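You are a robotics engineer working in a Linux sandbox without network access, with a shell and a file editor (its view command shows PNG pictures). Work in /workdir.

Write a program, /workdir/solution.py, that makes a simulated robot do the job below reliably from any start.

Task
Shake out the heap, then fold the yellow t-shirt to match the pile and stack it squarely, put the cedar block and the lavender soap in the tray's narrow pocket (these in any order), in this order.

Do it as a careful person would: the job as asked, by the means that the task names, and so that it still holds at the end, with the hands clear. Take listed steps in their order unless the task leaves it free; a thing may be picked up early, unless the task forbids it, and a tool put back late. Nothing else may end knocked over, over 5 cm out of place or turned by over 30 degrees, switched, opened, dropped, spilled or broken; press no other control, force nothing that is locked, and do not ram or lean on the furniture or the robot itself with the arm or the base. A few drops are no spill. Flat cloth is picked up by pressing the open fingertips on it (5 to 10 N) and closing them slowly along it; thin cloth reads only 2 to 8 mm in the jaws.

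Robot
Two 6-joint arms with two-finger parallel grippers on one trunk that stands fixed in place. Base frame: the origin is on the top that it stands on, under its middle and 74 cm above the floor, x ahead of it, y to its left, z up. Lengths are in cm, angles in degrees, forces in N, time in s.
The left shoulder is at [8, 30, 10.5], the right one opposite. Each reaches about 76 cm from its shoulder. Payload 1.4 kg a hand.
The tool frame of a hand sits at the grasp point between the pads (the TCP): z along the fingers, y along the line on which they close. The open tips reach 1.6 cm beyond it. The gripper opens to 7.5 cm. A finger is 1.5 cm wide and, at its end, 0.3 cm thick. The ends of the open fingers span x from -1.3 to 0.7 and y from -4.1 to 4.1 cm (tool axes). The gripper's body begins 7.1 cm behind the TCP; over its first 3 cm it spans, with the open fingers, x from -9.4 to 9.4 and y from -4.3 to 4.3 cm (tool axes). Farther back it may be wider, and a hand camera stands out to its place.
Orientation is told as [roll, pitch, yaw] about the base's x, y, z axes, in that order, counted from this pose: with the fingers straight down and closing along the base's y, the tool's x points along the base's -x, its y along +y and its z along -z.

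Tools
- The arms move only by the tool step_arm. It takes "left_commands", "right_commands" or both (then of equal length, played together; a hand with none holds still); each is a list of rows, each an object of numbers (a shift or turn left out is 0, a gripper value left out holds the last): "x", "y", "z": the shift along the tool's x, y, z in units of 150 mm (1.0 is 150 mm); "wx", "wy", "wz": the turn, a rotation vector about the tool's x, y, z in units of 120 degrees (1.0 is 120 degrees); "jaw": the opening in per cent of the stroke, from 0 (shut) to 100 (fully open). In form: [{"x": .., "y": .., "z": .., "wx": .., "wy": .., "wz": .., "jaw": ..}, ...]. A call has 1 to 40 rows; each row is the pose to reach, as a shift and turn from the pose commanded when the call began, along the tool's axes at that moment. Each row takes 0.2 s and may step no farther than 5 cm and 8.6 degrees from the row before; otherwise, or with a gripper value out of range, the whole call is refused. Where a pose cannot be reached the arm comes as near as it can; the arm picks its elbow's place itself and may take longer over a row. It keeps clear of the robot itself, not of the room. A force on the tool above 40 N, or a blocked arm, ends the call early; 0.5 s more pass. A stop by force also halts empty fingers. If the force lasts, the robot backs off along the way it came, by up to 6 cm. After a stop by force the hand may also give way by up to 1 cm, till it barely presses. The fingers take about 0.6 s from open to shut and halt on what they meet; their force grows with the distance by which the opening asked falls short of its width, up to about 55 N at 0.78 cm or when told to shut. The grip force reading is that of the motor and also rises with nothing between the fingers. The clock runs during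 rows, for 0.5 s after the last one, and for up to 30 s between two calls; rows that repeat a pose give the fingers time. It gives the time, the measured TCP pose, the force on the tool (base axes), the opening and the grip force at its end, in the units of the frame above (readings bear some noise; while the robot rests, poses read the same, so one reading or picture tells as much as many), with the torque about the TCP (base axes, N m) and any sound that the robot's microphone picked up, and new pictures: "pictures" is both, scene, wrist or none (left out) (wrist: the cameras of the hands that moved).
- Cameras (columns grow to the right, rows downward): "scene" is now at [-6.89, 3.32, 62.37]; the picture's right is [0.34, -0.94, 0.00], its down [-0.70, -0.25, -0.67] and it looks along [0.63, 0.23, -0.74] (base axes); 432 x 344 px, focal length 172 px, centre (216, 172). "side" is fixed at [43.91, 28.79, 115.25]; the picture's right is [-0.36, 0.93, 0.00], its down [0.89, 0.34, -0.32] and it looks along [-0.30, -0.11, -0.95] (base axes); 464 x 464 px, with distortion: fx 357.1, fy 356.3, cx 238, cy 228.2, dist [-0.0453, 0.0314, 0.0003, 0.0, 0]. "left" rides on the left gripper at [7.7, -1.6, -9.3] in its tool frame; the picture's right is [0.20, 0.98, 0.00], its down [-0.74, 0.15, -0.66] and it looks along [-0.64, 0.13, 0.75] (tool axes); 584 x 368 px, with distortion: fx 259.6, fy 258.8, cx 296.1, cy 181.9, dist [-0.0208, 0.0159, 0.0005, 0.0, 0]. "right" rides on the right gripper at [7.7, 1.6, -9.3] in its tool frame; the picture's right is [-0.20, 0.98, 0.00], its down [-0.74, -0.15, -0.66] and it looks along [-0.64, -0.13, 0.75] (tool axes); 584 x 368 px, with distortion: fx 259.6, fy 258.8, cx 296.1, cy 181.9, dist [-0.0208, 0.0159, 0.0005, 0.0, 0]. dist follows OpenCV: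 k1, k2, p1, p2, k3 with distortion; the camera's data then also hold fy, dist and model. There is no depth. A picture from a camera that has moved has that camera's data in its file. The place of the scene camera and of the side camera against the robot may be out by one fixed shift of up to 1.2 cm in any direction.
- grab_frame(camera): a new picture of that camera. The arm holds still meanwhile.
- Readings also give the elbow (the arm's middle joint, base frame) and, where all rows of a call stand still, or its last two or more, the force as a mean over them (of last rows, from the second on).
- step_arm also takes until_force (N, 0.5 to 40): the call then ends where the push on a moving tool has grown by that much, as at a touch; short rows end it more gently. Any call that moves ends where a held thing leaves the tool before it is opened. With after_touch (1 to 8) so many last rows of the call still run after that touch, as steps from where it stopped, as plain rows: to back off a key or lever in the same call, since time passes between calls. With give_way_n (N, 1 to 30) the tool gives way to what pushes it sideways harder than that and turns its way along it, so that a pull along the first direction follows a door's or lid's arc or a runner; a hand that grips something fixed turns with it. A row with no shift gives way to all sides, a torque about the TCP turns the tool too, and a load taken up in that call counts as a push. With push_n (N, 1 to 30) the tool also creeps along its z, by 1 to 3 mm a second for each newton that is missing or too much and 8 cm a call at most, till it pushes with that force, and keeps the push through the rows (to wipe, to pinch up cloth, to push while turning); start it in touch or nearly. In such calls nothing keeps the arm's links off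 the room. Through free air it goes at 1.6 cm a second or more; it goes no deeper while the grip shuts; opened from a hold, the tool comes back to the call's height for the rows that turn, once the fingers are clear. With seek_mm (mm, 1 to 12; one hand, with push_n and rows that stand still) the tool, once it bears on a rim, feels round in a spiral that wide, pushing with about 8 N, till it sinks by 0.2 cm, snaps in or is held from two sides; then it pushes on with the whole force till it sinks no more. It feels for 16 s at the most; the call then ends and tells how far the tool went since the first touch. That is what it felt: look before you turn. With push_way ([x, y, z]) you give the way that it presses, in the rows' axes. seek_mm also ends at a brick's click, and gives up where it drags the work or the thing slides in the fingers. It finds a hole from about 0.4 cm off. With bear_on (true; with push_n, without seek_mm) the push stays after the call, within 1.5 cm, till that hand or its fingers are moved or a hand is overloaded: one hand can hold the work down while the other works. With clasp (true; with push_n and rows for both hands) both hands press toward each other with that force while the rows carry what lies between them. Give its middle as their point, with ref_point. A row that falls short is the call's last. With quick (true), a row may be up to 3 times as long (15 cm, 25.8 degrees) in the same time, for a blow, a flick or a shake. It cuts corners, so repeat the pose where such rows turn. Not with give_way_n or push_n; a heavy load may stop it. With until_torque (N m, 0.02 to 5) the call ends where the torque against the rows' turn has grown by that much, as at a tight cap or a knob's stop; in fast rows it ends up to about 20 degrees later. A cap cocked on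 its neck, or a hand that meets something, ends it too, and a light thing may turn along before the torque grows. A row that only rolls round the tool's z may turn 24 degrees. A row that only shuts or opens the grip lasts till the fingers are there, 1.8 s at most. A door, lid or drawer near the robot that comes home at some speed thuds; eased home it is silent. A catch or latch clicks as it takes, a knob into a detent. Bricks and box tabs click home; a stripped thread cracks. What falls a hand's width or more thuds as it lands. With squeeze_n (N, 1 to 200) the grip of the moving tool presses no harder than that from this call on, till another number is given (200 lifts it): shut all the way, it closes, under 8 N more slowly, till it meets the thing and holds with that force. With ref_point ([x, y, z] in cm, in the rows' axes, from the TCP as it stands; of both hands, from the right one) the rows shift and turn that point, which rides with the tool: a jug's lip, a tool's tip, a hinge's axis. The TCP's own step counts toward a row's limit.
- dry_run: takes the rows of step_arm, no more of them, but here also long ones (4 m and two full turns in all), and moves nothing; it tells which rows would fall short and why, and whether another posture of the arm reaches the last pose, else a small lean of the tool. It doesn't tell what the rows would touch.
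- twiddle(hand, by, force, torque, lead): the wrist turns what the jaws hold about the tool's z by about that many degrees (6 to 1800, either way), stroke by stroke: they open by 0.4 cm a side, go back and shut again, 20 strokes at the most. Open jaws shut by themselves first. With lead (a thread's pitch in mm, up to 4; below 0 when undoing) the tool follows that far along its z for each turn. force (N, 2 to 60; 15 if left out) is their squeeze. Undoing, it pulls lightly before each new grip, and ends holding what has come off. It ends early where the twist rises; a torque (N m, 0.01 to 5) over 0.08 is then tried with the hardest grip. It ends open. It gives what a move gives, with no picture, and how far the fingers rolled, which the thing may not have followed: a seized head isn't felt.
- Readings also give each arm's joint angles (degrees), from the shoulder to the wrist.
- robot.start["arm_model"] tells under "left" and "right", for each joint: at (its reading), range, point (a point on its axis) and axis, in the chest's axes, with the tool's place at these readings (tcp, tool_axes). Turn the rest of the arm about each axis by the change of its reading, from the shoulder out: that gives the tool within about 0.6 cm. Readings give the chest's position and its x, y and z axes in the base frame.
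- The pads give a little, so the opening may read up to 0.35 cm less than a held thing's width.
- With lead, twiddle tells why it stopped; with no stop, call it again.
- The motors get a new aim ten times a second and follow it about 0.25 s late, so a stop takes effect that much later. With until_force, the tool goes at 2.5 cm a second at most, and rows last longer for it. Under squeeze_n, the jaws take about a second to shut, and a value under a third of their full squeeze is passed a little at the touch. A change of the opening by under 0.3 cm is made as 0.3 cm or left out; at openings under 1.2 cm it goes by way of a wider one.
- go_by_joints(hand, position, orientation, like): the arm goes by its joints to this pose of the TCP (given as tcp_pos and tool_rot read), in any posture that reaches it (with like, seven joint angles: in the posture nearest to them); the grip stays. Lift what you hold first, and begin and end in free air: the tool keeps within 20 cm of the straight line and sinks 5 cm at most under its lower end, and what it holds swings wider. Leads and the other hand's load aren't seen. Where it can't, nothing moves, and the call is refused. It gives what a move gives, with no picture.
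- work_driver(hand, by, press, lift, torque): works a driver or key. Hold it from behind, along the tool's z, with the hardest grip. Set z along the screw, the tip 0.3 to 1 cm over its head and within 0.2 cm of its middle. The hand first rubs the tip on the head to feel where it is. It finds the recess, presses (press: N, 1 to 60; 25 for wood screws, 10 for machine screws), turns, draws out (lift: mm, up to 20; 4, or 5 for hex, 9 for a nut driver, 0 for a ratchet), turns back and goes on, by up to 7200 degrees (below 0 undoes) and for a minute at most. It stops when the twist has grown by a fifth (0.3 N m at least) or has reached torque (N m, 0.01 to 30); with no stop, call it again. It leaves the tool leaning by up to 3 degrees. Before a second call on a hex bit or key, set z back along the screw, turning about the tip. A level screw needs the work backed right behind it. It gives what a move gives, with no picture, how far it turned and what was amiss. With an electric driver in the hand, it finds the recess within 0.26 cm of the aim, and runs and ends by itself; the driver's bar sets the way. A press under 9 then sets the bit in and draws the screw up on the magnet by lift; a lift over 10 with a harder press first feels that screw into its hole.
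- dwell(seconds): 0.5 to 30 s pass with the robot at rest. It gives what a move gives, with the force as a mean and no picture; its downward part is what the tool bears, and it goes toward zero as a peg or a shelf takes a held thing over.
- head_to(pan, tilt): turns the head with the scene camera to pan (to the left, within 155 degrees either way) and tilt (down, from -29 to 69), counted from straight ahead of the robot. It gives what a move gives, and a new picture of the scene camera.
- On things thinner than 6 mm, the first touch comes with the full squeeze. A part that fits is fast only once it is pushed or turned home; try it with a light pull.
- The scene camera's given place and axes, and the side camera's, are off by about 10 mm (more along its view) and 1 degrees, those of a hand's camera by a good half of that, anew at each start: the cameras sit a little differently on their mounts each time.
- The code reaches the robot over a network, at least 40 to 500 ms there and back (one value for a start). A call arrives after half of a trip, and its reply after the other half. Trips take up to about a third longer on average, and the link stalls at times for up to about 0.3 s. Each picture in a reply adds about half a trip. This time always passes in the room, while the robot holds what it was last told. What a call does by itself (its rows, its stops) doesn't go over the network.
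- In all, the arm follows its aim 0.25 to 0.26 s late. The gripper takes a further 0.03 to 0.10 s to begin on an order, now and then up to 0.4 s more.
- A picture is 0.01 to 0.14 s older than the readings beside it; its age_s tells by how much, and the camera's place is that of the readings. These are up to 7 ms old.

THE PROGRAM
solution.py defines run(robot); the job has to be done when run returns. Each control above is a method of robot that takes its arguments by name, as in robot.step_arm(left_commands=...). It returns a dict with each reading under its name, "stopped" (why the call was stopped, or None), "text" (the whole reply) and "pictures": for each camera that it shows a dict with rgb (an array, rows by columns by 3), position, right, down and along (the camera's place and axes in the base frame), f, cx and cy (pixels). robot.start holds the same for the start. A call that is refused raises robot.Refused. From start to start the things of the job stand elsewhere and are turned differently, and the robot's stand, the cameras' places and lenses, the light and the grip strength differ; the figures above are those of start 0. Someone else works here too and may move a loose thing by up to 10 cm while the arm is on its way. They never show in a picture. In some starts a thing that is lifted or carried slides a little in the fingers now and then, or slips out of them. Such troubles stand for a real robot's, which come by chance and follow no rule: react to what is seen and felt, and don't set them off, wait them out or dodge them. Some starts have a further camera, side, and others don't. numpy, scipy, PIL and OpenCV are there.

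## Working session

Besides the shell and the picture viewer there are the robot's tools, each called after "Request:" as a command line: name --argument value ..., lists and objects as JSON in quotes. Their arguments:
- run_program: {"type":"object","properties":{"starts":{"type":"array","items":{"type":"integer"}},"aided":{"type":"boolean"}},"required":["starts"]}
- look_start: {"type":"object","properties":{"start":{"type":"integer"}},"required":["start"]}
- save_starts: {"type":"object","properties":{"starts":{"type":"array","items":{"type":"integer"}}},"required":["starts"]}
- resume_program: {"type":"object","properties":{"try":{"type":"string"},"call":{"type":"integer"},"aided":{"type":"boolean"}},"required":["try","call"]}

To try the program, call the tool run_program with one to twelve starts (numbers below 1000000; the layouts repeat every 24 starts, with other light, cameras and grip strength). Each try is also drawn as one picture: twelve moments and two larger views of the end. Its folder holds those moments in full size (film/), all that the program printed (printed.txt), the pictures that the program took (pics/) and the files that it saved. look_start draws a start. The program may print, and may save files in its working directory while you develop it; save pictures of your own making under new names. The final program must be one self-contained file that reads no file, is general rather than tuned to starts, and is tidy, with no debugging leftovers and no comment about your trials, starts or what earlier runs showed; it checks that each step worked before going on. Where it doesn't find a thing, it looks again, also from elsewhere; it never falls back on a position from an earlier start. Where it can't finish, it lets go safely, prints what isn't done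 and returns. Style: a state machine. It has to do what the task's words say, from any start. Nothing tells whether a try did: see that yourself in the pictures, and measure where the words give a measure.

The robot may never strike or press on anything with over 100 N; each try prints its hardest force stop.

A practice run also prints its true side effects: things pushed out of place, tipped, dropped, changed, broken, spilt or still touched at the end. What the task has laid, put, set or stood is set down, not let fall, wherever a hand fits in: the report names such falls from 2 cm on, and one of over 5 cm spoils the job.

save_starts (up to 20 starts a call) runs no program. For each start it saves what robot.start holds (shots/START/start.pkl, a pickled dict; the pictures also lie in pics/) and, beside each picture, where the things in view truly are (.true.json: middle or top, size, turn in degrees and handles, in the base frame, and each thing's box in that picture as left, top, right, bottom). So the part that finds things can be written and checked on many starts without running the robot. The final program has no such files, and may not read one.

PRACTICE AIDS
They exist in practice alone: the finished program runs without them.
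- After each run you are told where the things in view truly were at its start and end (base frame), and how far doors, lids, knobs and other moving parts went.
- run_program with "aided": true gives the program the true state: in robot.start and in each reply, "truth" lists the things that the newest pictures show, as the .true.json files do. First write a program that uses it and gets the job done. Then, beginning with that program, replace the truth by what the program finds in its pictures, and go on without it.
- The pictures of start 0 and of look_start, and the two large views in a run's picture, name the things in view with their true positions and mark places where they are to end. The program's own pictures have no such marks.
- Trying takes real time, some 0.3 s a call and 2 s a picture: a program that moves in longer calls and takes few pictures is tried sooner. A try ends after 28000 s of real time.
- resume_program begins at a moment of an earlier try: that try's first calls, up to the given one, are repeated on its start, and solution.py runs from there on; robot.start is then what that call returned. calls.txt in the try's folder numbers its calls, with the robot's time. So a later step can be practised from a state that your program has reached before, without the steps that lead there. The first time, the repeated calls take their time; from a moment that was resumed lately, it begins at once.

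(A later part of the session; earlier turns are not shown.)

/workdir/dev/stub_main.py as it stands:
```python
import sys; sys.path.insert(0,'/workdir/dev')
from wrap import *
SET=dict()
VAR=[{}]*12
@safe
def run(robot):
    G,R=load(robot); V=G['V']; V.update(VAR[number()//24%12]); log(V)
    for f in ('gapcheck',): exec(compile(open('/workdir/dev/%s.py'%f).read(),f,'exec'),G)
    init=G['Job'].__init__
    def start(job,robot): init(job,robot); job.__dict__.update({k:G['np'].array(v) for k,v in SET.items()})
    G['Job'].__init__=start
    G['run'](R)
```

Request:
run_program --starts '[0,24,48]' --aided true

```text
start 0: the program ran to its end; ended at 11 s after 28 calls; force stops 0; side effects: none; picture: runs/037_start0/film.png
truly, at the start (base frame, cm): yellow t-shirt middle [27.8, 14.9, 3.2], its own corners (two of the hem, then the upper outer ends) [[35.7, 15.4, 0.1], [28.5, 14.5, 0.1], [22.8, 24.7, 0.1], [33.3, 7.2, 0.1]], the middle of its top edge [19.4, 17.1, 0.5], 20% lying open; cedar block middle [36.3, -16.6, 1.0], turned 81.0 degrees; tray's narrow pocket top [16.3, 63.0, 0.4], turned 90.0 degrees; lavender soap middle [28.9, -13.7, 1.0], turned 62.0 degrees; folded t-shirt middle [33.9, 63.2, 3.6], turned 91.0 degrees; folded t-shirt middle [33.1, 63.1, 1.5], turned 89.0 degrees; drawer tray middle [30.5, 63.0, 1.3], turned 90.0 degrees
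truly, at the end (base frame, cm): yellow t-shirt middle [27.8, 14.9, 3.2], its own corners (two of the hem, then the upper outer ends) [[35.7, 15.4, 0.1], [28.5, 14.5, 0.1], [22.8, 24.7, 0.1], [33.3, 7.2, 0.1]], the middle of its top edge [19.4, 17.1, 0.5], 20% lying open; cedar block middle [36.3, -16.6, 1.0], turned 81.0 degrees; tray's narrow pocket top [16.3, 63.0, 0.4], turned 90.0 degrees; lavender soap middle [28.9, -13.7, 1.0], turned 62.0 degrees; folded t-shirt middle [33.9, 63.2, 3.6], turned 91.0 degrees; drawer tray middle [30.5, 63.0, 1.3], turned 90.0 degrees; folded t-shirt middle [33.1, 63.1, 1.5], turned 89.0 degrees

start 24: the program ran to its end; ended at 17 s after 28 calls; force stops 0; side effects: none; picture: runs/037_start24/film.png
truly, at the start (base frame, cm): yellow t-shirt middle [27.8, 14.9, 3.2], its own corners (two of the hem, then the upper outer ends) [[35.7, 15.4, 0.1], [28.5, 14.5, 0.1], [22.8, 24.7, 0.1], [33.3, 7.2, 0.1]], the middle of its top edge [19.4, 17.1, 0.5], 20% lying open; cedar block middle [36.3, -16.6, 1.0], turned 81.0 degrees; tray's narrow pocket top [16.3, 63.0, 0.4], turned 90.0 degrees; lavender soap middle [28.9, -13.7, 1.0], turned 62.0 degrees; folded t-shirt middle [33.9, 63.2, 3.6], turned 91.0 degrees; folded t-shirt middle [33.1, 63.1, 1.5], turned 89.0 degrees; drawer tray middle [30.5, 63.0, 1.3], turned 90.0 degrees
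truly, at the end (base frame, cm): yellow t-shirt middle [27.8, 14.9, 3.2], its own corners (two of the hem, then the upper outer ends) [[35.7, 15.4, 0.1], [28.5, 14.5, 0.1], [22.8, 24.7, 0.1], [33.3, 7.2, 0.1]], the middle of its top edge [19.4, 17.1, 0.5], 20% lying open; cedar block middle [36.3, -16.6, 1.0], turned 81.0 degrees; tray's narrow pocket top [16.3, 63.0, 0.4], turned 90.0 degrees; lavender soap middle [28.9, -13.7, 1.0], turned 62.0 degrees; folded t-shirt middle [33.9, 63.2, 3.6], turned 91.0 degrees; drawer tray middle [30.5, 63.0, 1.3], turned 90.0 degrees; folded t-shirt middle [33.1, 63.1, 1.5], turned 89.0 degrees

start 48: the program ran to its end; ended at 18 s after 28 calls; force stops 0; side effects: none; picture: runs/037_start48/film.png
truly, at the start (base frame, cm): yellow t-shirt middle [27.8, 14.9, 3.2], its own corners (two of the hem, then the upper outer ends) [[35.7, 15.4, 0.1], [28.5, 14.5, 0.1], [22.8, 24.7, 0.1], [33.3, 7.2, 0.1]], the middle of its top edge [19.4, 17.1, 0.5], 20% lying open; cedar block middle [36.3, -16.6, 1.0], turned 81.0 degrees; tray's narrow pocket top [16.3, 63.0, 0.4], turned 90.0 degrees; lavender soap middle [28.9, -13.7, 1.0], turned 62.0 degrees; folded t-shirt middle [33.9, 63.2, 3.6], turned 91.0 degrees; folded t-shirt middle [33.1, 63.1, 1.5], turned 89.0 degrees; drawer tray middle [30.5, 63.0, 1.3], turned 90.0 degrees
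truly, at the end (base frame, cm): yellow t-shirt middle [27.8, 14.9, 3.2], its own corners (two of the hem, then the upper outer ends) [[35.7, 15.4, 0.1], [28.5, 14.5, 0.1], [22.8, 24.7, 0.1], [33.3, 7.2, 0.1]], the middle of its top edge [19.4, 17.1, 0.5], 20% lying open; cedar block middle [36.3, -16.6, 1.0], turned 81.0 degrees; tray's narrow pocket top [16.3, 63.0, 0.4], turned 90.0 degrees; lavender soap middle [28.9, -13.7, 1.0], turned 62.0 degrees; folded t-shirt middle [33.9, 63.2, 3.6], turned 91.0 degrees; drawer tray middle [30.5, 63.0, 1.3], turned 90.0 degrees; folded t-shirt middle [33.1, 63.1, 1.5], turned 89.0 degrees
```

```bash
cd /workdir/runs; cat 037_start*/log.txt | grep -v "^\[" | cut -c1-260
```

```text
done
done
done
```

```bash
cd /workdir; cp dev/stub_main.py solution.py; cp src/e_job.py dev/e_job_038.py
```

```text
(no output)
```

Request:
run_program --starts '[50,67,25,27,28,31,34,35,37,39,42,44]' --aided true

```text
start 50: the program ran to its end; ended at 262 s after 154 calls; force stops 1, the hardest at 40 N; side effects: none; picture: runs/038_start50/film.png
truly, at the start (base frame, cm): yellow t-shirt middle [13.9, 5.1, 3.2], its own corners (two of the hem, then the upper outer ends) [[21.8, 5.5, 0.1], [14.6, 4.7, 0.1], [9.0, 15.0, 0.1], [19.3, -2.7, 0.1]], the middle of its top edge [5.5, 7.4, 0.5], 20% lying open; cedar block middle [23.2, -14.5, 1.0], turned 89.0 degrees; tray's narrow pocket top [1.3, 63.0, 0.4], turned 90.0 degrees; lavender soap middle [13.6, -18.6, 1.0], turned 63.0 degrees; folded t-shirt middle [18.9, 63.2, 3.6], turned 91.0 degrees; folded t-shirt middle [18.1, 63.1, 1.5], turned 89.0 degrees; drawer tray middle [15.5, 63.0, 1.3], turned 90.0 degrees
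truly, at the end (base frame, cm): yellow t-shirt middle [18.6, 1.5, 1.4], its own corners (two of the hem, then the upper outer ends) [[26.0, -12.7, 0.3], [24.9, 18.5, 1.0], [17.9, 23.4, 0.9], [12.7, -21.5, 0.1]], the middle of its top edge [18.7, 1.4, 1.3], 37% lying open; cedar block middle [1.0, 67.0, 1.5], turned 90.0 degrees; tray's narrow pocket top [1.3, 63.0, 0.4], turned 90.0 degrees; lavender soap middle [0.6, 59.3, 1.5], turned -91.0 degrees

start 67: the program ran to its end; ended at 230 s after 152 calls; force stops 0; side effects: none; picture: runs/038_start67/film.png
truly, at the start (base frame, cm): yellow t-shirt middle [18.6, 9.1, 3.2], its own corners (two of the hem, then the upper outer ends) [[26.3, 11.1, 0.1], [19.3, 8.9, 0.1], [11.8, 17.8, 0.1], [25.5, 2.7, 0.1]], the middle of its top edge [9.9, 9.7, 0.5], 21% lying open; cedar block middle [22.8, -15.7, 1.0], turned 73.0 degrees; tray's narrow pocket top [1.3, 63.0, 0.4], turned 90.0 degrees; lavender soap middle [14.6, -17.6, 1.0], turned 84.0 degrees; folded t-shirt middle [18.9, 63.2, 3.6], turned 91.0 degrees; folded t-shirt middle [18.1, 63.1, 1.5], turned 89.0 degrees; drawer tray middle [15.5, 63.0, 1.3], turned 90.0 degrees
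truly, at the end (base frame, cm): yellow t-shirt middle [18.4, 8.8, 2.8], its own corners (two of the hem, then the upper outer ends) [[26.1, 11.0, 0.1], [18.9, 9.2, 0.1], [12.0, 16.8, 0.1], [24.6, 2.6, 0.1]], the middle of its top edge [9.7, 9.9, 0.5], 20% lying open; cedar block middle [0.6, 66.7, 1.5], turned 90.0 degrees; tray's narrow pocket top [1.3, 63.0, 0.4], turned 90.0 degrees; lavender soap middle [0.4, 59.0, 1.5], turned 90.0 degrees

start 25: the program ran to its end; ended at 199 s after 96 calls; force stops 0; side effects: tee on the floor; picture: runs/038_start25/film.png
truly, at the start (base frame, cm): yellow t-shirt middle [36.9, 11.7, 3.2], its own corners (two of the hem, then the upper outer ends) [[44.7, 10.2, 0.1], [37.5, 11.2, 0.1], [34.5, 22.4, 0.1], [40.4, 2.9, 0.1]], the middle of its top edge [29.3, 15.9, 0.5], 20% lying open; cedar block middle [36.6, -17.8, 1.0], turned 92.0 degrees; tray's narrow pocket top [16.3, 63.0, 0.4], turned 90.0 degrees; lavender soap middle [26.5, -16.6, 1.0], turned 67.0 degrees; folded t-shirt middle [33.9, 63.2, 3.6], turned 91.0 degrees; folded t-shirt middle [33.1, 63.1, 1.5], turned 89.0 degrees; drawer tray middle [30.5, 63.0, 1.3], turned 90.0 degrees
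truly, at the end (base frame, cm): cedar block middle [15.9, 67.2, 1.5], turned 91.0 degrees; tray's narrow pocket top [16.3, 63.0, 0.4], turned 90.0 degrees; lavender soap middle [15.9, 59.5, 1.5], turned 90.0 degrees

start 27: the program ran to its end; ended at 392 s after 146 calls; force stops 0; side effects: none; picture: runs/038_start27/film.png
truly, at the start (base frame, cm): yellow t-shirt middle [37.3, 10.1, 3.2], its own corners (two of the hem, then the upper outer ends) [[45.1, 11.1, 0.1], [38.0, 9.7, 0.1], [31.6, 19.5, 0.1], [43.3, 2.8, 0.1]], the middle of its top edge [28.7, 11.7, 0.5], 20% lying open; cedar block middle [38.6, -17.5, 1.0], turned 89.0 degrees; tray's narrow pocket top [13.2, 63.1, 0.4], turned 92.0 degrees; lavender soap middle [28.6, -15.5, 1.0], turned 103.0 degrees; folded t-shirt middle [30.7, 64.0, 3.6], turned 93.0 degrees; folded t-shirt middle [29.7, 63.7, 1.5], turned 91.0 degrees; drawer tray middle [27.4, 63.6, 1.3], turned 92.0 degrees
truly, at the end (base frame, cm): yellow t-shirt middle [31.5, 67.7, 5.6], its own corners (two of the hem, then the upper outer ends) [[27.2, 64.4, 4.8], [38.8, 74.0, 0.7], [24.5, 70.0, 5.8], [22.8, 73.1, 4.4]], the middle of its top edge [23.5, 67.9, 4.8], 29% lying open; cedar block middle [15.1, 67.9, 1.5], turned 90.0 degrees; tray's narrow pocket top [15.0, 63.9, 0.4], turned 90.0 degrees; lavender soap middle [15.1, 60.1, 1.5], turned -91.0 degrees

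start 28: the program ran to its end; ended at 403 s after 146 calls; force stops 0; side effects: none; picture: runs/038_start28/film.png
truly, at the start (base frame, cm): yellow t-shirt middle [24.5, 0.6, 3.2], its own corners (two of the hem, then the upper outer ends) [[31.5, 4.3, 0.1], [25.3, 0.6, 0.1], [15.9, 7.5, 0.1], [32.7, -4.1, 0.1]], the middle of its top edge [16.0, -0.8, 0.5], 21% lying open; cedar block middle [32.2, -18.3, 1.0], turned 82.0 degrees; tray's narrow pocket top [9.9, 58.2, 0.4], turned 90.0 degrees; lavender soap middle [24.0, -23.9, 1.0], turned 102.0 degrees; folded t-shirt middle [27.5, 58.3, 3.6], turned 90.0 degrees; folded t-shirt middle [26.7, 58.2, 1.5], turned 89.0 degrees; drawer tray middle [24.1, 58.1, 1.3], turned 90.0 degrees
truly, at the end (base frame, cm): yellow t-shirt middle [28.9, 58.4, 5.8], its own corners (two of the hem, then the upper outer ends) [[21.0, 57.3, 5.0], [22.7, 65.8, 5.4], [25.0, 54.6, 5.9], [25.0, 63.4, 6.6]], the middle of its top edge [16.1, 57.8, 4.2], 30% lying open; cedar block middle [10.0, 62.3, 1.5], turned 88.0 degrees; tray's narrow pocket top [10.4, 58.3, 0.4], turned 89.0 degrees; lavender soap middle [9.3, 54.7, 1.5], turned -91.0 degrees

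start 31: the program ran to its end; ended at 376 s after 158 calls; force stops 0; side effects: none; picture: runs/038_start31/film.png
truly, at the start (base frame, cm): yellow t-shirt middle [19.6, 3.9, 3.2], its own corners (two of the hem, then the upper outer ends) [[27.5, 3.1, 0.1], [20.3, 3.5, 0.1], [16.4, 14.5, 0.1], [23.8, -4.6, 0.1]], the middle of its top edge [11.8, 7.6, 0.5], 21% lying open; cedar block middle [34.1, -22.0, 1.0], turned 88.0 degrees; tray's narrow pocket top [11.3, 58.0, 0.4], turned 90.0 degrees; lavender soap middle [20.8, -22.2, 1.0], turned 81.0 degrees; folded t-shirt middle [28.9, 58.2, 3.6], turned 91.0 degrees; folded t-shirt middle [28.1, 58.1, 1.5], turned 89.0 degrees; drawer tray middle [25.5, 58.0, 1.3], turned 90.0 degrees
truly, at the end (base frame, cm): yellow t-shirt middle [31.2, 59.0, 5.8], its own corners (two of the hem, then the upper outer ends) [[24.4, 53.3, 5.1], [25.6, 69.7, 4.4], [27.9, 55.9, 5.3], [27.4, 64.6, 6.7]], the middle of its top edge [18.5, 60.3, 4.9], 32% lying open; cedar block middle [12.3, 62.5, 1.5], turned 87.0 degrees; tray's narrow pocket top [12.4, 58.6, 0.4], turned 88.0 degrees; lavender soap middle [11.8, 54.8, 1.5], turned 86.0 degrees

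start 34: the program ran to its end; ended at 434 s after 165 calls; force stops 1, the hardest at 40 N; side effects: none; picture: runs/038_start34/film.png
truly, at the start (base frame, cm): yellow t-shirt middle [21.2, 0.7, 3.2], its own corners (two of the hem, then the upper outer ends) [[28.8, 3.2, 0.1], [22.0, 0.5, 0.1], [14.0, 9.0, 0.1], [28.5, -5.3, 0.1]], the middle of its top edge [12.6, 0.8, 0.5], 21% lying open; cedar block middle [33.4, -19.1, 1.0], turned 82.0 degrees; tray's narrow pocket top [11.3, 58.0, 0.4], turned 90.0 degrees; lavender soap middle [21.2, -22.2, 1.0], turned 114.0 degrees; folded t-shirt middle [28.9, 58.2, 3.6], turned 91.0 degrees; folded t-shirt middle [28.1, 58.1, 1.5], turned 89.0 degrees; drawer tray middle [25.5, 58.0, 1.3], turned 90.0 degrees
truly, at the end (base frame, cm): yellow t-shirt middle [31.3, 58.5, 5.8], its own corners (two of the hem, then the upper outer ends) [[24.5, 57.2, 5.2], [26.2, 68.0, 5.4], [28.0, 55.8, 5.5], [26.2, 63.2, 6.4]], the middle of its top edge [18.7, 60.3, 3.4], 31% lying open; cedar block middle [13.5, 63.1, 1.5], turned 84.0 degrees; tray's narrow pocket top [13.3, 59.5, 0.4], turned 86.0 degrees; lavender soap middle [12.6, 55.4, 1.5], turned -93.0 degrees

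start 35: the program ran to its end; ended at 401 s after 168 calls; force stops 0; side effects: none; picture: runs/038_start35/film.png
truly, at the start (base frame, cm): yellow t-shirt middle [34.6, -2.6, 3.2], its own corners (two of the hem, then the upper outer ends) [[42.2, -0.5, 0.1], [35.3, -2.8, 0.1], [27.7, 6.0, 0.1], [41.6, -8.9, 0.1]], the middle of its top edge [25.9, -2.1, 0.5], 20% lying open; cedar block middle [37.1, -24.0, 1.0], turned 81.0 degrees; tray's narrow pocket top [16.5, 53.6, 0.4], turned 90.0 degrees; lavender soap middle [29.6, -27.1, 1.0], turned 92.0 degrees; folded t-shirt middle [34.0, 54.0, 3.6], turned 91.0 degrees; folded t-shirt middle [33.3, 53.8, 1.5], turned 90.0 degrees; drawer tray middle [30.7, 53.7, 1.3], turned 90.0 degrees
truly, at the end (base frame, cm): yellow t-shirt middle [35.1, 54.9, 5.7], its own corners (two of the hem, then the upper outer ends) [[27.6, 49.1, 4.8], [31.4, 64.4, 1.1], [32.8, 51.6, 5.2], [29.3, 60.9, 5.3]], the middle of its top edge [24.3, 55.2, 4.9], 31% lying open; cedar block middle [16.6, 57.9, 1.5], turned 90.0 degrees; tray's narrow pocket top [17.1, 53.7, 0.4], turned 90.0 degrees; lavender soap middle [16.3, 50.3, 1.5], turned 89.0 degrees

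start 37: the program ran to its end; ended at 374 s after 190 calls; force stops 0; side effects: none; picture: runs/038_start37/film.png
truly, at the start (base frame, cm): yellow t-shirt middle [30.5, -0.4, 3.2], its own corners (two of the hem, then the upper outer ends) [[37.9, 2.6, 0.1], [31.3, -0.5, 0.1], [22.6, 7.4, 0.1], [38.2, -5.9, 0.1]], the middle of its top edge [21.9, -1.0, 0.5], 21% lying open; cedar block middle [37.9, -25.5, 1.0], turned 116.0 degrees; tray's narrow pocket top [16.3, 53.0, 0.4], turned 90.0 degrees; lavender soap middle [28.1, -23.2, 1.0], turned 97.0 degrees; folded t-shirt middle [33.9, 53.2, 3.6], turned 91.0 degrees; folded t-shirt middle [33.1, 53.1, 1.5], turned 89.0 degrees; drawer tray middle [30.5, 53.0, 1.3], turned 90.0 degrees
truly, at the end (base frame, cm): yellow t-shirt middle [23.2, 1.1, 1.4], its own corners (two of the hem, then the upper outer ends) [[23.6, -1.1, 4.4], [22.6, 6.9, 5.0], [25.4, 17.0, 2.3], [27.2, 5.1, 2.3]], the middle of its top edge [32.0, -0.4, 0.2], 27% lying open; cedar block middle [17.0, 56.0, 2.1], turned -93.0 degrees; tray's narrow pocket top [16.9, 52.4, 0.4], turned 89.0 degrees; lavender soap middle [15.7, 48.3, 1.5], turned -92.0 degrees

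start 39: the program ran to its end; ended at 394 s after 146 calls; force stops 0; side effects: none; picture: runs/038_start39/film.png
truly, at the start (base frame, cm): yellow t-shirt middle [22.7, 6.5, 3.2], its own corners (two of the hem, then the upper outer ends) [[30.5, 8.0, 0.1], [23.4, 6.3, 0.1], [16.5, 15.7, 0.1], [29.2, -0.4, 0.1]], the middle of its top edge [14.1, 7.7, 0.5], 20% lying open; cedar block middle [32.8, -21.9, 1.0], turned 98.0 degrees; tray's narrow pocket top [10.1, 57.9, 0.4], turned 91.0 degrees; lavender soap middle [21.1, -23.1, 1.0], turned 94.0 degrees; folded t-shirt middle [27.7, 58.3, 3.6], turned 91.0 degrees; folded t-shirt middle [26.9, 58.1, 1.5], turned 90.0 degrees; drawer tray middle [24.3, 58.0, 1.3], turned 91.0 degrees
truly, at the end (base frame, cm): yellow t-shirt middle [29.7, 59.4, 5.9], its own corners (two of the hem, then the upper outer ends) [[23.6, 58.2, 5.8], [24.3, 68.8, 5.2], [25.8, 58.1, 6.2], [24.1, 64.0, 6.7]], the middle of its top edge [17.3, 60.8, 4.2], 31% lying open; cedar block middle [11.5, 63.3, 1.5], turned -96.0 degrees; tray's narrow pocket top [11.7, 59.4, 0.4], turned 87.0 degrees; lavender soap middle [10.8, 55.8, 1.5], turned 85.0 degrees

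start 42: the program ran to its end; ended at 399 s after 147 calls; force stops 0; side effects: none; picture: runs/038_start42/film.png
truly, at the start (base frame, cm): yellow t-shirt middle [20.5, 2.6, 3.2], its own corners (two of the hem, then the upper outer ends) [[27.8, 5.8, 0.1], [21.3, 2.5, 0.1], [12.5, 10.2, 0.1], [28.3, -2.7, 0.1]], the middle of its top edge [11.9, 1.9, 0.5], 21% lying open; cedar block middle [32.0, -19.9, 1.0], turned 88.0 degrees; tray's narrow pocket top [11.4, 58.5, 0.4], turned 90.0 degrees; lavender soap middle [22.3, -21.9, 1.0], turned 82.0 degrees; folded t-shirt middle [29.0, 58.9, 3.6], turned 91.0 degrees; folded t-shirt middle [28.2, 58.7, 1.5], turned 90.0 degrees; drawer tray middle [25.6, 58.6, 1.3], turned 90.0 degrees
truly, at the end (base frame, cm): yellow t-shirt middle [30.6, 59.9, 5.8], its own corners (two of the hem, then the upper outer ends) [[22.6, 60.4, 5.3], [24.0, 67.3, 5.4], [26.6, 57.1, 5.8], [25.4, 65.0, 6.5]], the middle of its top edge [18.4, 61.1, 4.5], 29% lying open; cedar block middle [12.1, 63.2, 1.5], turned 90.0 degrees; tray's narrow pocket top [12.5, 59.3, 0.4], turned 88.0 degrees; lavender soap middle [11.9, 55.5, 1.5], turned 88.0 degrees

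start 44: the program ran to its end; ended at 414 s after 146 calls; force stops 0; side effects: none; picture: runs/038_start44/film.png
truly, at the start (base frame, cm): yellow t-shirt middle [17.0, 6.7, 3.2], its own corners (two of the hem, then the upper outer ends) [[25.0, 6.6, 0.1], [17.7, 6.3, 0.1], [12.7, 16.8, 0.1], [22.0, -1.3, 0.1]], the middle of its top edge [8.8, 9.5, 0.5], 20% lying open; cedar block middle [34.6, -18.4, 1.0], turned 73.0 degrees; tray's narrow pocket top [11.3, 58.0, 0.4], turned 90.0 degrees; lavender soap middle [22.0, -20.5, 1.0], turned 73.0 degrees; folded t-shirt middle [28.9, 58.2, 3.6], turned 91.0 degrees; folded t-shirt middle [28.1, 58.1, 1.5], turned 89.0 degrees; drawer tray middle [25.5, 58.0, 1.3], turned 90.0 degrees
truly, at the end (base frame, cm): yellow t-shirt middle [31.8, 58.3, 5.8], its own corners (two of the hem, then the upper outer ends) [[24.2, 55.9, 5.3], [22.6, 64.4, 5.6], [29.4, 54.0, 5.6], [26.1, 61.2, 5.9]], the middle of its top edge [19.9, 59.6, 4.8], 29% lying open; cedar block middle [11.6, 62.8, 1.5], turned 87.0 degrees; tray's narrow pocket top [12.3, 58.7, 0.4], turned 88.0 degrees; lavender soap middle [11.9, 55.2, 1.5], turned 89.0 degrees
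```

```bash
cd /workdir/dev; cat > errs.sh <<'E'
#!/bin/bash
# errs.sh RUN : troubles per start
for d in /workdir/runs/$1_start*; do echo "== ${d##*start}: $(grep -h '^[a-z_]*: \|STOP\|leant\|Trace\|Not done\|thud' $d/log.txt | sed 's/.*step \([a-z_\/]*\) .*STOP:stopped in row [0-9]* /\1 STOP/; s/(the readings.*//; s/; the commanded.*//' | cut -c1-110 | uniq -c | sed 's/^ *1 //; s/^ *//' | tr '\n' '|')"; done
E
chmod +x errs.sh; ./errs.sh 038; python3 final.py 038 27 28 31 34 35 39 42 44 37
```

```text
== 25: spread/carry STOP(right hand): the arm was blocked|spread: a hand fell short of its way|recover/retreat STOP(right hand): the arm was blocked|Not done: the shirt is not in its place.|
== 27: 
== 28: 
== 31: stack: the fingers caught no cloth|
== 34: draw_up/take_fold/pinch STOP(left hand): the force on the tool passed its limit at 40 N |draw_up: the hands did not get to the shirt|
== 35: 2 fold_far: the hands did not get to the shirt|
== 37: draw_up: the fingers caught no cloth|3 draw_up: the hands did not get to the shirt|Not done: the shirt is not in its place.|
== 39: 
== 42: 
== 44: 
== 50: shake_out/pinch STOP(left hand): the arm was blocked (arm near the robot's body)|shake_out: the hands did not get to the shirt|2 spread: the fingers caught no cloth|spread: the hands did not get to the shirt|recover/retreat STOP(left hand): the force on the tool passed its limit at 40 N |Not done: the shirt is not in its place.|
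== 67: shake_out/pinch STOP(left hand): the arm was blocked (arm near the robot's body)|4 shake_out: the hands did not get to the shirt|Not done: the shirt is not in its place.|
27 collar+1.0 fold+0.5 R-3.4 L+3.6 24.4x19.1 f0.90 tray [30.6 65.4] -0.5 was [27.4, 63.6] 2.0
28 collar+0.6 fold+0.1 R-0.5 L+0.6 23.6x19.0 f0.95 tray [23.8 59.3] -1.5 was [24.1, 58.1] 0.0
31 collar+1.3 fold+0.3 R-0.2 L+2.1 24.5x20.7 f0.89 tray [26.8 58.2] -2.5 was [25.5, 58.0] 0.0
34 collar+0.7 fold-0.4 R+0.2 L+0.9 23.2x20.1 f0.94 tray [27.9 56.4] -4.0 was [25.5, 58.0] 0.0
35 collar+1.2 fold+0.5 R-0.3 L+1.3 24.6x19.9 f0.88 tray [30.9 53.5] -0.5 was [30.7, 53.7] 0.0
39 collar+0.5 fold-0.6 R-0.1 L+1.9 22.8x20.7 f0.93 tray [24.6 57.6] -3.0 was [24.3, 58.0] 1.0
42 collar+0.3 fold-0.3 R-1.1 L+1.4 22.9x19.2 f0.90 tray [27.  58.2] -1.5 was [25.6, 58.6] 0.0
44 collar-0.9 fold+0.2 R+0.7 L+0.3 22.2x19.9 f0.94 tray [26.5 59.2] -1.5 was [25.5, 58.0] 0.0
37  tray [31.3 51.6] -0.5 was [30.5, 53.0] 0.0
```

View /workdir/out/a.png

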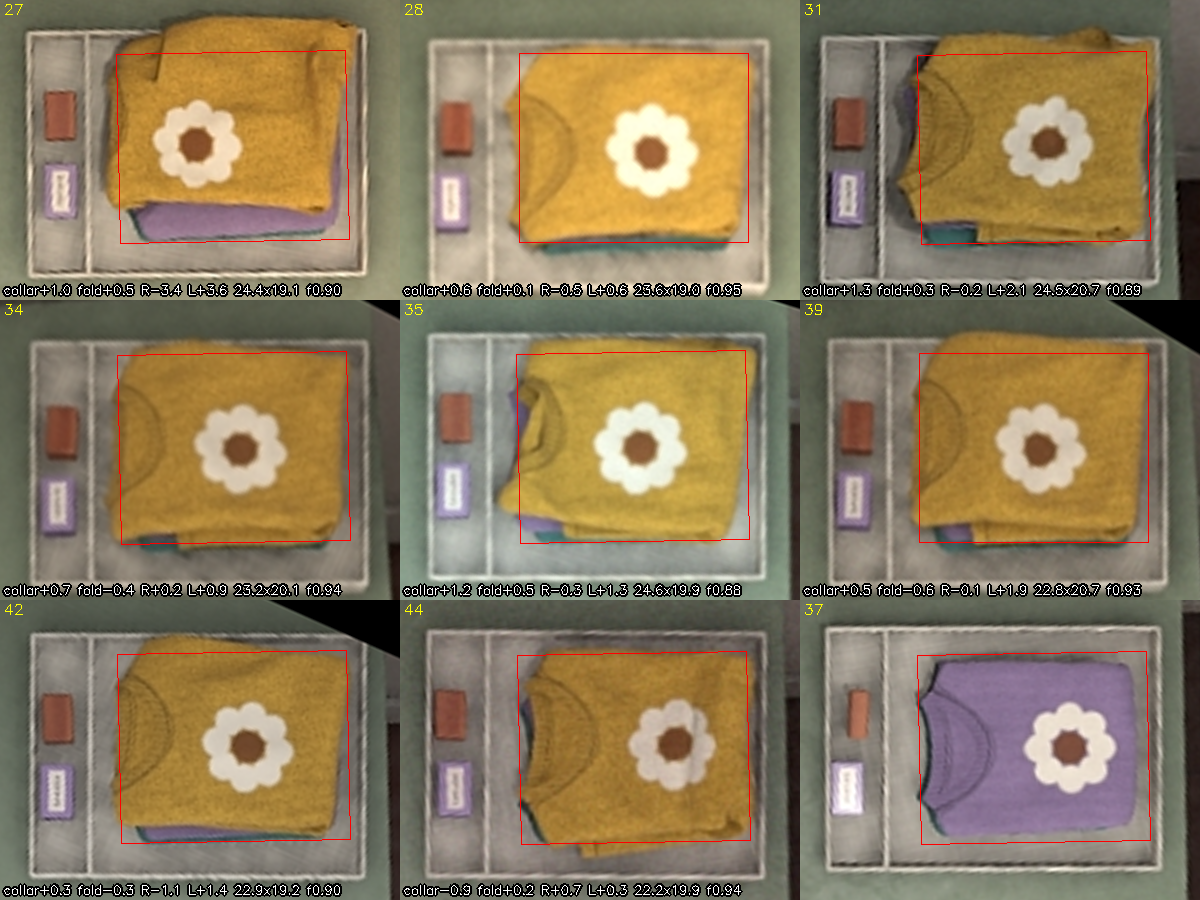

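```bash
cd /workdir/dev; cat > lg.sh <<'E'
#!/bin/bash
# lg.sh RUN START PATTERN [lines] : log from the first match on
grep -v "^   shirt\|\] head\|recover" /workdir/runs/$1_start$2/log.txt | sed -n "/$3/,\$p" | sed 's/ t=[0-9.]* real=[0-9]*//; s/array//g; s/np.float[0-9]*//g; s/size=None, //; s/\(\.[0-9]\)[0-9]*/\1/g; s/(the readings are from after the stop)//; s/; the commanded pose is now the measured one//; s/ hand out of reach, approached as far as the arm can: row [0-9]*//; s/the arm would meet //; s/  */ /g' | cut -c1-${W:-240} | head -${4:-12}
E
chmod +x lg.sh; ./lg.sh 038 25 "^corner" 7; echo; ./lg.sh 038 34 "^mid" 12; echo; ./lg.sh 038 37 "^mid" 32 | grep -v "^tray\|^mid"; echo; ./lg.sh 038 35 "^far" 30
```

```text
corner [ 44.0 -10.1] -34.2 [ 42.6 -9.2 0.7 -79.2 20.
 0. ]
[36] step spread/pinch | l [42.5,-9.0,2.0] [0,-20,-77] F[2,0,3] o0.3 g51
[37] step spread/carry | l [56.0,18.8,27.2] [-4,-45,-7] F[4,0,3] o0.3 g50 | r [56.4,-12.0,37.2] [-55,-37,88] F[1,0,4] o0.2 g51
[38] step spread/carry | l [55.8,18.7,16.9] [-3,-28,-8] F[7,-1,2] o0.3 g51 | r [56.2,-12.0,27.5] [-37,-28,78] F[3,3,5] o0.2 g51
 > right (row 3: joint 3 at its end (1 is at the shoulder); short by 1.4 cm and 2.0 degrees)
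[40] step spread/carry | l [56.0,18.8,8.2] [-2,-17,-8] F[-7,1,-3] o0.3 g51 | r [57.1,-11.6,16.0] [-22,-19,71] F[12,6,8] o0.2 g51

mid [25.4 57.5 0. ] [ 28.4 18.7 -92.5 ] [3.2 0.6]
fold [35.6 -5.2] [19.8 -4.4] -3.6 22.8
[77] step draw_up/take_fold/pinch STOP:stopped in row 18 (left hand): the force on the tool passed its limit at 40 N | l [36.8,-7.0,2.1] [-16,21,7] F[6,-4,3] o0.3 g53 | r [18.7,-4.9,2.4] [-12,-24,21] F[0,-1,2] o0.5 g53
draw_up: the hands did not get to the shirt
tray [ 28.4 18.7 -92.5 ] Box(middle=([28.4, 18.7]), yaw=(-92.5), contrast=(0.2))
mid [25.4 57.5 0. ] [ 28.4 18.7 -92.5 ] [3.2 0.6 ]
fold [34.6 -4.7] [20.1 -3.7] -2.3 23.0
[89] step draw_up/take_fold/pinch | l [35.5,-6.1,2.0] [-12,24,9] F[-6,4,3] o0.4 g53 | r [19.0,-4.6,2.1] [-13,-24,24] F[-2,1,11] o0.5 g52
[90] step draw_up/follow/carry | l [36.8,20.7,7.8] [-25,12,1] F[1,-1,1] o0.4 g53 | r [20.7,19.6,8.6] [29,-28,-1] F[0,-3,0] o0.4 g53
[91] step draw_up/aside | l [24.0,42.3,15.0] [0,0,4] F[3,1,3] o3.0 g0 | r [23.9,-42.7,14.6] [0,0,0] F[-2,2,-2] o2.9 g0
tray [ 28.4 18.7 -92.5 ] Box(middle=([28.4, 18.7]), yaw=(-92.5), contrast=(0.1))
[93] step shift_tray/slide_tray | l [14.0,11.1,2.7] [0,-1,-88] F[0,0,2] o4.2 g0

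fold [30.9 0.3] [14.7 -1.4] 5.0 21.9
 gap 7.4 row 5 own -0.0 row 12 of 21
[83] step draw_up/take_fold/pinch | l [31.7,-0.8,3.9] [-9,24,18] F[2,-1,1] o3.5 g0 | r [13.5,-1.0,4.3] [-10,-23,31] F[1,0,1] o3.5 g0
 > right (row 10: the robot's body; short by 0.7 cm and 0.0 degrees)
 gap 7.4 row 0 own -0.0 row 2 of 11
[84] step draw_up/take_fold/pinch | l [31.5,-0.5,2.2] [-8,25,18] F[1,0,4] o0.0 g45 | r [14.0,-1.9,2.5] [-13,-24,33] F[-1,-1,16] o0.2 g58
draw_up: the fingers caught no cloth
 gap 7.5 row 0 own -0.0 row 0 of 5
 gap 9.1 row 0 own -0.0 row 0 of 3
 gap 11.8 row 0 own -0.0 row 0 of 4
 gap 15.8 row 0 own -0.0 row 0 of 3
fold [31.5 -0.1] [15.4 -0.9] 2.1 22.0
 gap 7.1 row 6 own -0.6 row 13 of 22
[96] step draw_up/take_fold/pinch | l [31.8,-1.2,5.4] [-9,24,15] F[0,1,0] o3.6 g0 | r [14.2,-0.7,5.7] [-10,-23,29] F[0,0,2] o3.6 g0
 > right (row 9: the robot's body; short by 0.5 cm and 0.0 degrees)
 gap 7.2 row 0 own -0.6 row 4 of 13
[97] step draw_up/take_fold/pinch | l [31.9,-1.2,4.4] [-8,24,15] F[1,0,2] o3.6 g0 | r [14.2,-0.7,5.7] [-10,-23,29] F[1,0,0] o3.6 g0
 > right (row 1: the robot's body; short by 1.9 cm and 1.0 degrees)
 gap 7.2 row 0 own -0.6 row 3 of 12
[98] step draw_up/take_fold/pinch | l [32.0,-1.2,3.4] [-9,24,15] F[1,-1,1] o3.6 g0 | r [14.2,-0.7,5.7] [-10,-23,29] F[0,0,1] o3.6 g0
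 > right (row 1: the robot's body; short by 3.1 cm and 1.0 degrees)
draw_up: the hands did not get to the shirt
fold [31.5 -0.4 ] [16.0 -0.6] -0.5 22.0
 gap 6.2 row 6 own -1.0 row 13 of 22
[110] step draw_up/take_fold/pinch | l [31.9,-1.8,5.1] [-9,24,12] F[1,0,1] o3.6 g0 | r [14.7,-0.4,6.0] [-10,-23,26] F[0,1,1] o3.6 g0
 > right (row 9: the robot's body; short by 0.8 cm and 0.0 degrees)
 gap 6.7 row 0 own -1.0 row 4 of 13

far left [37.0 16.1] 1.9
far right [ 49.4 -14.8] 14.2
[48] step fold_far/pinch | r [49.2,-13.5,2.0] [0,0,93] F[-2,-1,1] o0.1 g52
[49] step fold_far/follow/carry | r [23.1,-13.6,3.2] [-19,-1,93] F[2,1,1] o0.1 g51
[50] step fold_far/let_go/aside | r [23.8,-41.8,14.7] [-1,0,3] F[-2,1,-2] o2.9 g0
far left [37.6 15.2] 2.3
far right [38.1 0.6 ] 2.5
 gap -6.2 row 11 own 8.0 row 0 of 20
[52] step fold_far/pinch | l [34.9,18.5,9.3] [0,0,-74] F[-3,1,-1] o3.9 g0 | r [36.0,-4.8,9.8] [-1,-1,82] F[-4,-4,-2] o3.9 g0
 > left (row 5: the other arm; short by 4.1 cm and 12.0 degrees)
 > right (row 5: the other arm; short by 5.6 cm and 11.0 degrees)
fold_far: the hands did not get to the shirt
 gap -0.1 row 0 own 16.0 row 1 of 5
 gap 0.8 row 0 own 15.3 row 0 of 1
 > right (row 1: the other arm; short by 2.4 cm and 1.0 degrees)
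far left [37.7 15.1] 2.4
far right [38.1 0.5] 2.4
 gap -6.2 row 11 own 8.0 row 0 of 20
[63] step fold_far/pinch | l [34.8,18.4,9.2] [-1,0,-75] F[-3,2,-2] o3.9 g0 | r [36.0,-5.0,9.6] [0,-1,83] F[-5,-5,-3] o3.9 g0
 > left (row 5: the other arm; short by 3.9 cm and 11.0 degrees)
 > right (row 5: the other arm; short by 5.6 cm and 11.0 degrees)
fold_far: the hands did not get to the shirt
 gap -0.0 row 1 own 16.1 row 1 of 5
 gap 0.7 row 0 own 15.3 row 0 of 1
 > right (row 1: the other arm; short by 2.6 cm and 0.0 degrees)
far left [37.7 15.1] 2.4
far right [38.1 0.6] 2.4
drag {'left': ([36.0, 14.1, 0.7 , -4.1, 0. ,
 0. ]), 'right': ([ 33.2, -23.5, 0.7 , -4.1,
 0. , 0. ])} {'left': ([34.9, 14.7, 2.6, 0. , 0. , 0. ]), 'right': ([ 34.9 , -23.1, 2.6 , 0. ,
```

```bash
cd /workdir/dev; X=6,60 Y=-32,30 S=3.3 N=6 python3 states.py 038 shake_out:-1,fold_near:-1,draw_in:-1,fold_far:0,draw_out:-1,fold_half:-1 27 31 35 37 34 44
```

```text
(no output)
```

View /workdir/out/a.png

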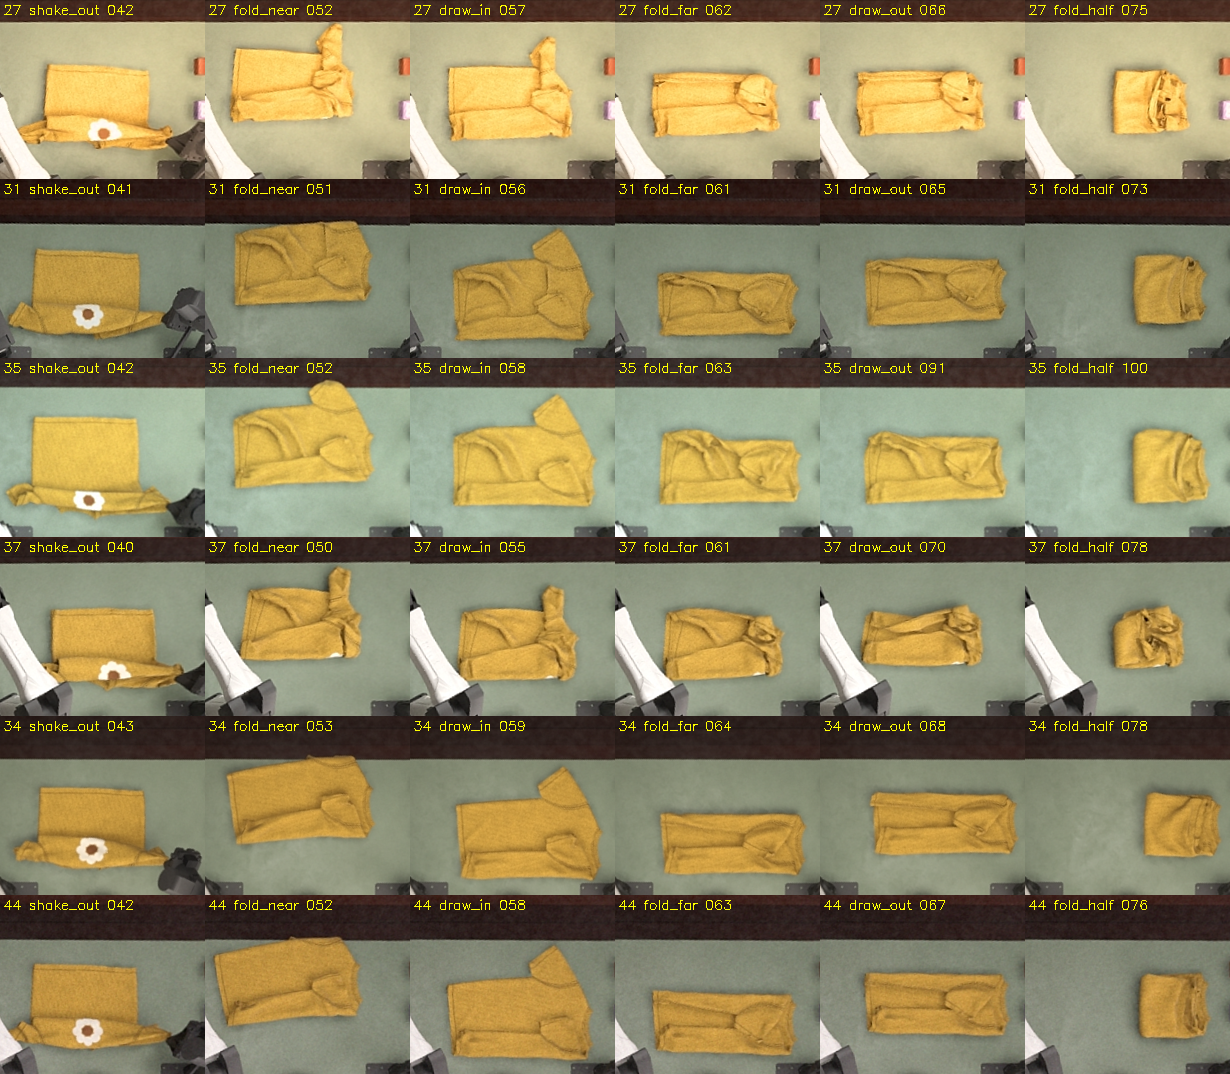

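```bash
cd /workdir/dev; W=300 ./lg.sh 038 25 "^corner" 16 | tail -10; for s in 27 28 31 34 35 37 39 42 44; do echo == $s; ./lg.sh 038 $s "^corner" 9 | grep "spread\|^ >" | cut -c1-170; done; echo; ./lg.sh 038 67 "shake_out" 14 ; ./lg.sh 038 50 "shake_out" 24 | grep -v dry
```

```text
[40] step spread/carry | l [56.0,18.8,8.2] [-2,-17,-8] F[-7,1,-3] o0.3 g51 | r [57.1,-11.6,16.0] [-22,-19,71] F[12,6,8] o0.2 g51
 > right (row 2: joint 3, 4 at its end (1 is at the shoulder); short by 2.2 cm and 3.0 degrees)
[42] step spread/carry STOP:stopped in row 2 (right hand): the arm was blocked | l [55.6,18.8,7.7] [-2,-16,-8] F[-4,0,-1] o0.3 g51 | r [56.5,-11.8,12.0] [-18,-15,70] F[-6,-2,-2] o0.2 g50
 > right (row 1: joint 3, 4 at its end (1 is at the shoulder); short by 3.7 cm and 7.0 degrees)
spread: a hand fell short of its way
take block [ 37.8 -32.2] 6 [6. 0. 0.]
[55] step hand_over/take | r [38.1,-32.2,2.1] [0,0,3] F[2,0,3] o3.1 g31
[57] step hand_over/put/bring | r [28.3,2.9,2.5] [0,-1,87] F[1,3,0] o3.1 g30
[58] step hand_over/put/let_go/aside | r [23.9,-41.4,14.8] [0,0,-3] F[-2,2,-2] o5.1 g0
[60] step stow/find_tray/far_view | l [26.6,-9.8,16.1] [-9,-12,-27] F[-4,5,-4] o2.8 g0
== 27
[36] step spread/pinch | l [36.3,-14.7,1.9] [0,-21,-89] F[-4,4,1] o0.2 g53
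[37] step spread/carry | l [56.4,17.9,27.8] [-2,-46,-14] F[2,-3,2] o0.2 g53 | r [55.4,-10.2,37.6] [-54,-37,90] F[2,3,1] o0.2 g53
[38] step spread/carry | l [20.0,18.4,2.7] [-4,-5,-14] F[1,0,8] o0.2 g53 | r [9.8,-9.0,2.6] [0,-5,71] F[3,5,3] o0.2 g53
== 28
[36] step spread/pinch | l [32.2,-13.4,2.3] [0,-21,-91] F[0,0,4] o0.2 g56
[37] step spread/carry | l [50.8,18.9,27.6] [-4,-36,-8] F[0,0,-2] o0.2 g55 | r [49.9,-11.1,36.9] [-45,-37,83] F[5,3,4] o0.2 g55
[38] step spread/carry | l [18.0,18.8,2.8] [-1,0,-8] F[2,-1,2] o0.2 g55 | r [8.8,-10.4,2.6] [0,-1,67] F[2,2,3] o0.2 g55
== 31
[37] step spread/pinch | l [36.9,-9.7,1.9] [1,-21,-80] F[1,-1,5] o0.1 g51
[38] step spread/carry | l [50.8,18.9,27.2] [-5,-36,-5] F[-4,0,-5] o0.1 g51 | r [50.2,-11.1,37.0] [-47,-36,84] F[4,1,3] o0.2 g51
[39] step spread/carry | l [19.0,19.5,2.5] [-1,0,-7] F[3,0,0] o0.1 g51 | r [9.3,-10.6,2.4] [0,-1,72] F[2,2,3] o0.2 g51
== 34
[37] step spread/pinch | l [34.7,-10.7,2.4] [0,-10,-79] F[-2,2,2] o0.3 g53
[38] step spread/carry | l [50.5,18.4,28.5] [-6,-38,-4] F[-1,0,-1] o0.3 g53 | r [50.3,-11.3,37.4] [-47,-34,86] F[-1,-1,-3] o0.1 g53
[39] step spread/carry | l [18.1,18.4,2.4] [-1,0,-6] F[3,-1,1] o0.3 g53 | r [8.4,-10.6,2.5] [0,-1,70] F[2,2,1] o0.1 g53
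== 35
[36] step spread/pinch | l [41.0,-8.8,1.9] [1,-20,-84] F[-2,2,2] o0.1 g51
[37] step spread/carry | l [56.0,18.8,26.9] [-3,-43,-8] F[6,-2,3] o0.1 g52 | r [56.1,-11.7,36.6] [-54,-35,88] F[3,0,2] o0.2 g51
[38] step spread/carry | l [17.8,20.0,2.2] [0,0,-8] F[0,1,0] o0.1 g51 | r [10.4,-11.5,2.5] [0,-1,73] F[2,3,1] o0.2 g52
== 37
[36] step spread/pinch | l [34.7,-15.0,2.8] [0,-21,-82] F[-3,4,1] o0.2 g58
[37] step spread/carry | l [55.2,18.1,29.7] [-6,-47,-7] F[-3,-1,-4] o0.2 g58 | r [55.3,-10.4,37.2] [-54,-35,90] F[3,2,3] o0.2 g58
[38] step spread/carry | l [17.8,17.7,2.8] [-2,0,-7] F[0,-2,1] o0.2 g59 | r [9.0,-9.2,2.9] [0,-4,73] F[2,4,4] o0.2 g58
== 39
[37] step spread/pinch | l [36.0,-11.5,2.6] [-1,-20,-84] F[4,-2,6] o0.2 g59
[38] step spread/carry | l [50.5,18.5,28.8] [-5,-39,-7] F[0,0,-1] o0.2 g59 | r [51.2,-11.4,35.8] [-46,-32,86] F[1,0,0] o0.2 g60
[39] step spread/carry | l [18.2,17.9,2.6] [-1,0,-9] F[2,0,1] o0.2 g59 | r [9.6,-11.6,2.6] [0,-1,72] F[1,2,2] o0.2 g59
== 42
[37] step spread/pinch | l [36.7,-10.4,2.1] [0,-21,-87] F[0,-2,4] o0.3 g59
[38] step spread/carry | l [50.4,18.8,27.8] [-1,-37,-12] F[0,0,0] o0.3 g59 | r [50.4,-11.2,37.4] [-47,-34,86] F[-2,-1,-4] o0.3 g24
[39] step spread/carry | l [18.1,18.7,2.6] [-1,0,-13] F[1,-1,1] o0.3 g59 | r [9.8,-10.3,2.7] [0,-2,74] F[2,2,4] o0.3 g24
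== 44
[36] step spread/pinch | l [36.5,-11.3,2.4] [0,-20,-86] F[2,-4,5] o0.3 g50
[37] step spread/carry | l [50.4,18.6,28.2] [-1,-38,-12] F[0,0,-2] o0.3 g50 | r [49.8,-11.6,38.0] [-47,-37,85] F[3,2,3] o0.1 g50
[38] step spread/carry | l [17.6,18.2,2.7] [-1,0,-11] F[2,0,0] o0.3 g50 | r [7.6,-10.4,2.7] [0,0,65] F[3,3,1] o0.1 g50

[32] step shake_out/pinch STOP:stopped in row 14 (left hand): the arm was blocked (arm near the robot's body) | l [11.6,17.3,2.4] [0,1,28] F[0,0,0] o3.8 g0 | r [25.5,3.5,2.8] [0,0,70] F[0,0,0] o3.7 g0
shake_out: the hands did not get to the shirt
 gap 2.0 row 0 own 2.7 row 0 of 5
 gap 2.8 row 1 own 2.7 row 0 of 2
 dry left : row 3, 4 (row 3: the robot's body; short by 2.4 cm and 0.0 degrees; no clear posture reaches the last 
 dry left : row 3, 4 (row 3: the robot's body; short by 2.7 cm and 0.0 degrees; no clear posture reaches the last 
 dry left : row 3, 4 (row 3: the robot's body; short by 3.1 cm and 0.0 degrees; no clear posture reaches the last 
 dry left : row 4 (row 4: the robot's body; short by 0.6 cm and 0.0 degrees; no clear posture reaches the last pos
 dry left : row 3, 4 (row 3: the robot's body; short by 2.4 cm and 0.0 degrees; no clear posture reaches the last 
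 dry left : row 3, 4 (row 3: the robot's body; short by 1.7 cm and 0.0 degrees; no clear posture reaches the last 
 dry left : row 3, 4 (row 3: the robot's body; short by 2.4 cm and 0.0 degrees; no clear posture reaches the last 
 dry left : row 3, 4 (row 3: the robot's body; short by 1.7 cm and 0.0 degrees; no clear posture reaches the last 
 dry left : row 3, 4 (row 3: the robot's body; short by 2.8 cm and 0.0 degrees; no clear posture reaches the last 
 gap -0.7 row 5 own 2.7 row 3 of 22
[34] step shake_out/pinch STOP:stopped in row 12 (left hand): the arm was blocked (arm near the robot's body) | l [9.4,15.9,2.6] [0,1,20] F[0,0,-1] o3.8 g0 | r [19.8,-4.6,2.7] [0,0,55] F[-1,1,0] o3.8 g0
shake_out: the hands did not get to the shirt
 gap 1.5 row 4 own 2.2 row 2 of 21
[56] step shake_out/pinch | l [8.8,13.8,2.0] [-4,0,-21] F[0,0,15] o0.2 g55 | r [19.4,-3.9,2.0] [1,-1,56] F[0,2,10] o0.2 g55
 gap 1.5 row 2 own 4.8 row 0 of 17
[57] step shake_out/carry | l [38.6,26.4,35.5] [17,-38,-33] F[-2,1,-6] o0.2 g55 | r [38.8,-17.0,35.4] [-8,-42,35] F[-3,-1,-6] o0.2 g55
[58] step shake_out/carry | l [18.6,24.7,11.4] [-1,0,35] F[2,0,2] o0.2 g56 | r [15.4,-17.7,10.7] [18,-28,-14] F[0,1,2] o0.2 g55
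[59] step shake_out/aside | l [24.3,41.9,15.0] [0,0,6] F[-1,-1,-1] o3.9 g0
corner [ 21.9 -20.0] -60.9 [ 21.1 -18.6 0.7 -125.9 30.
 0. ]
 gap -2.1 row 8 own 5.1 row 0 of 24
```

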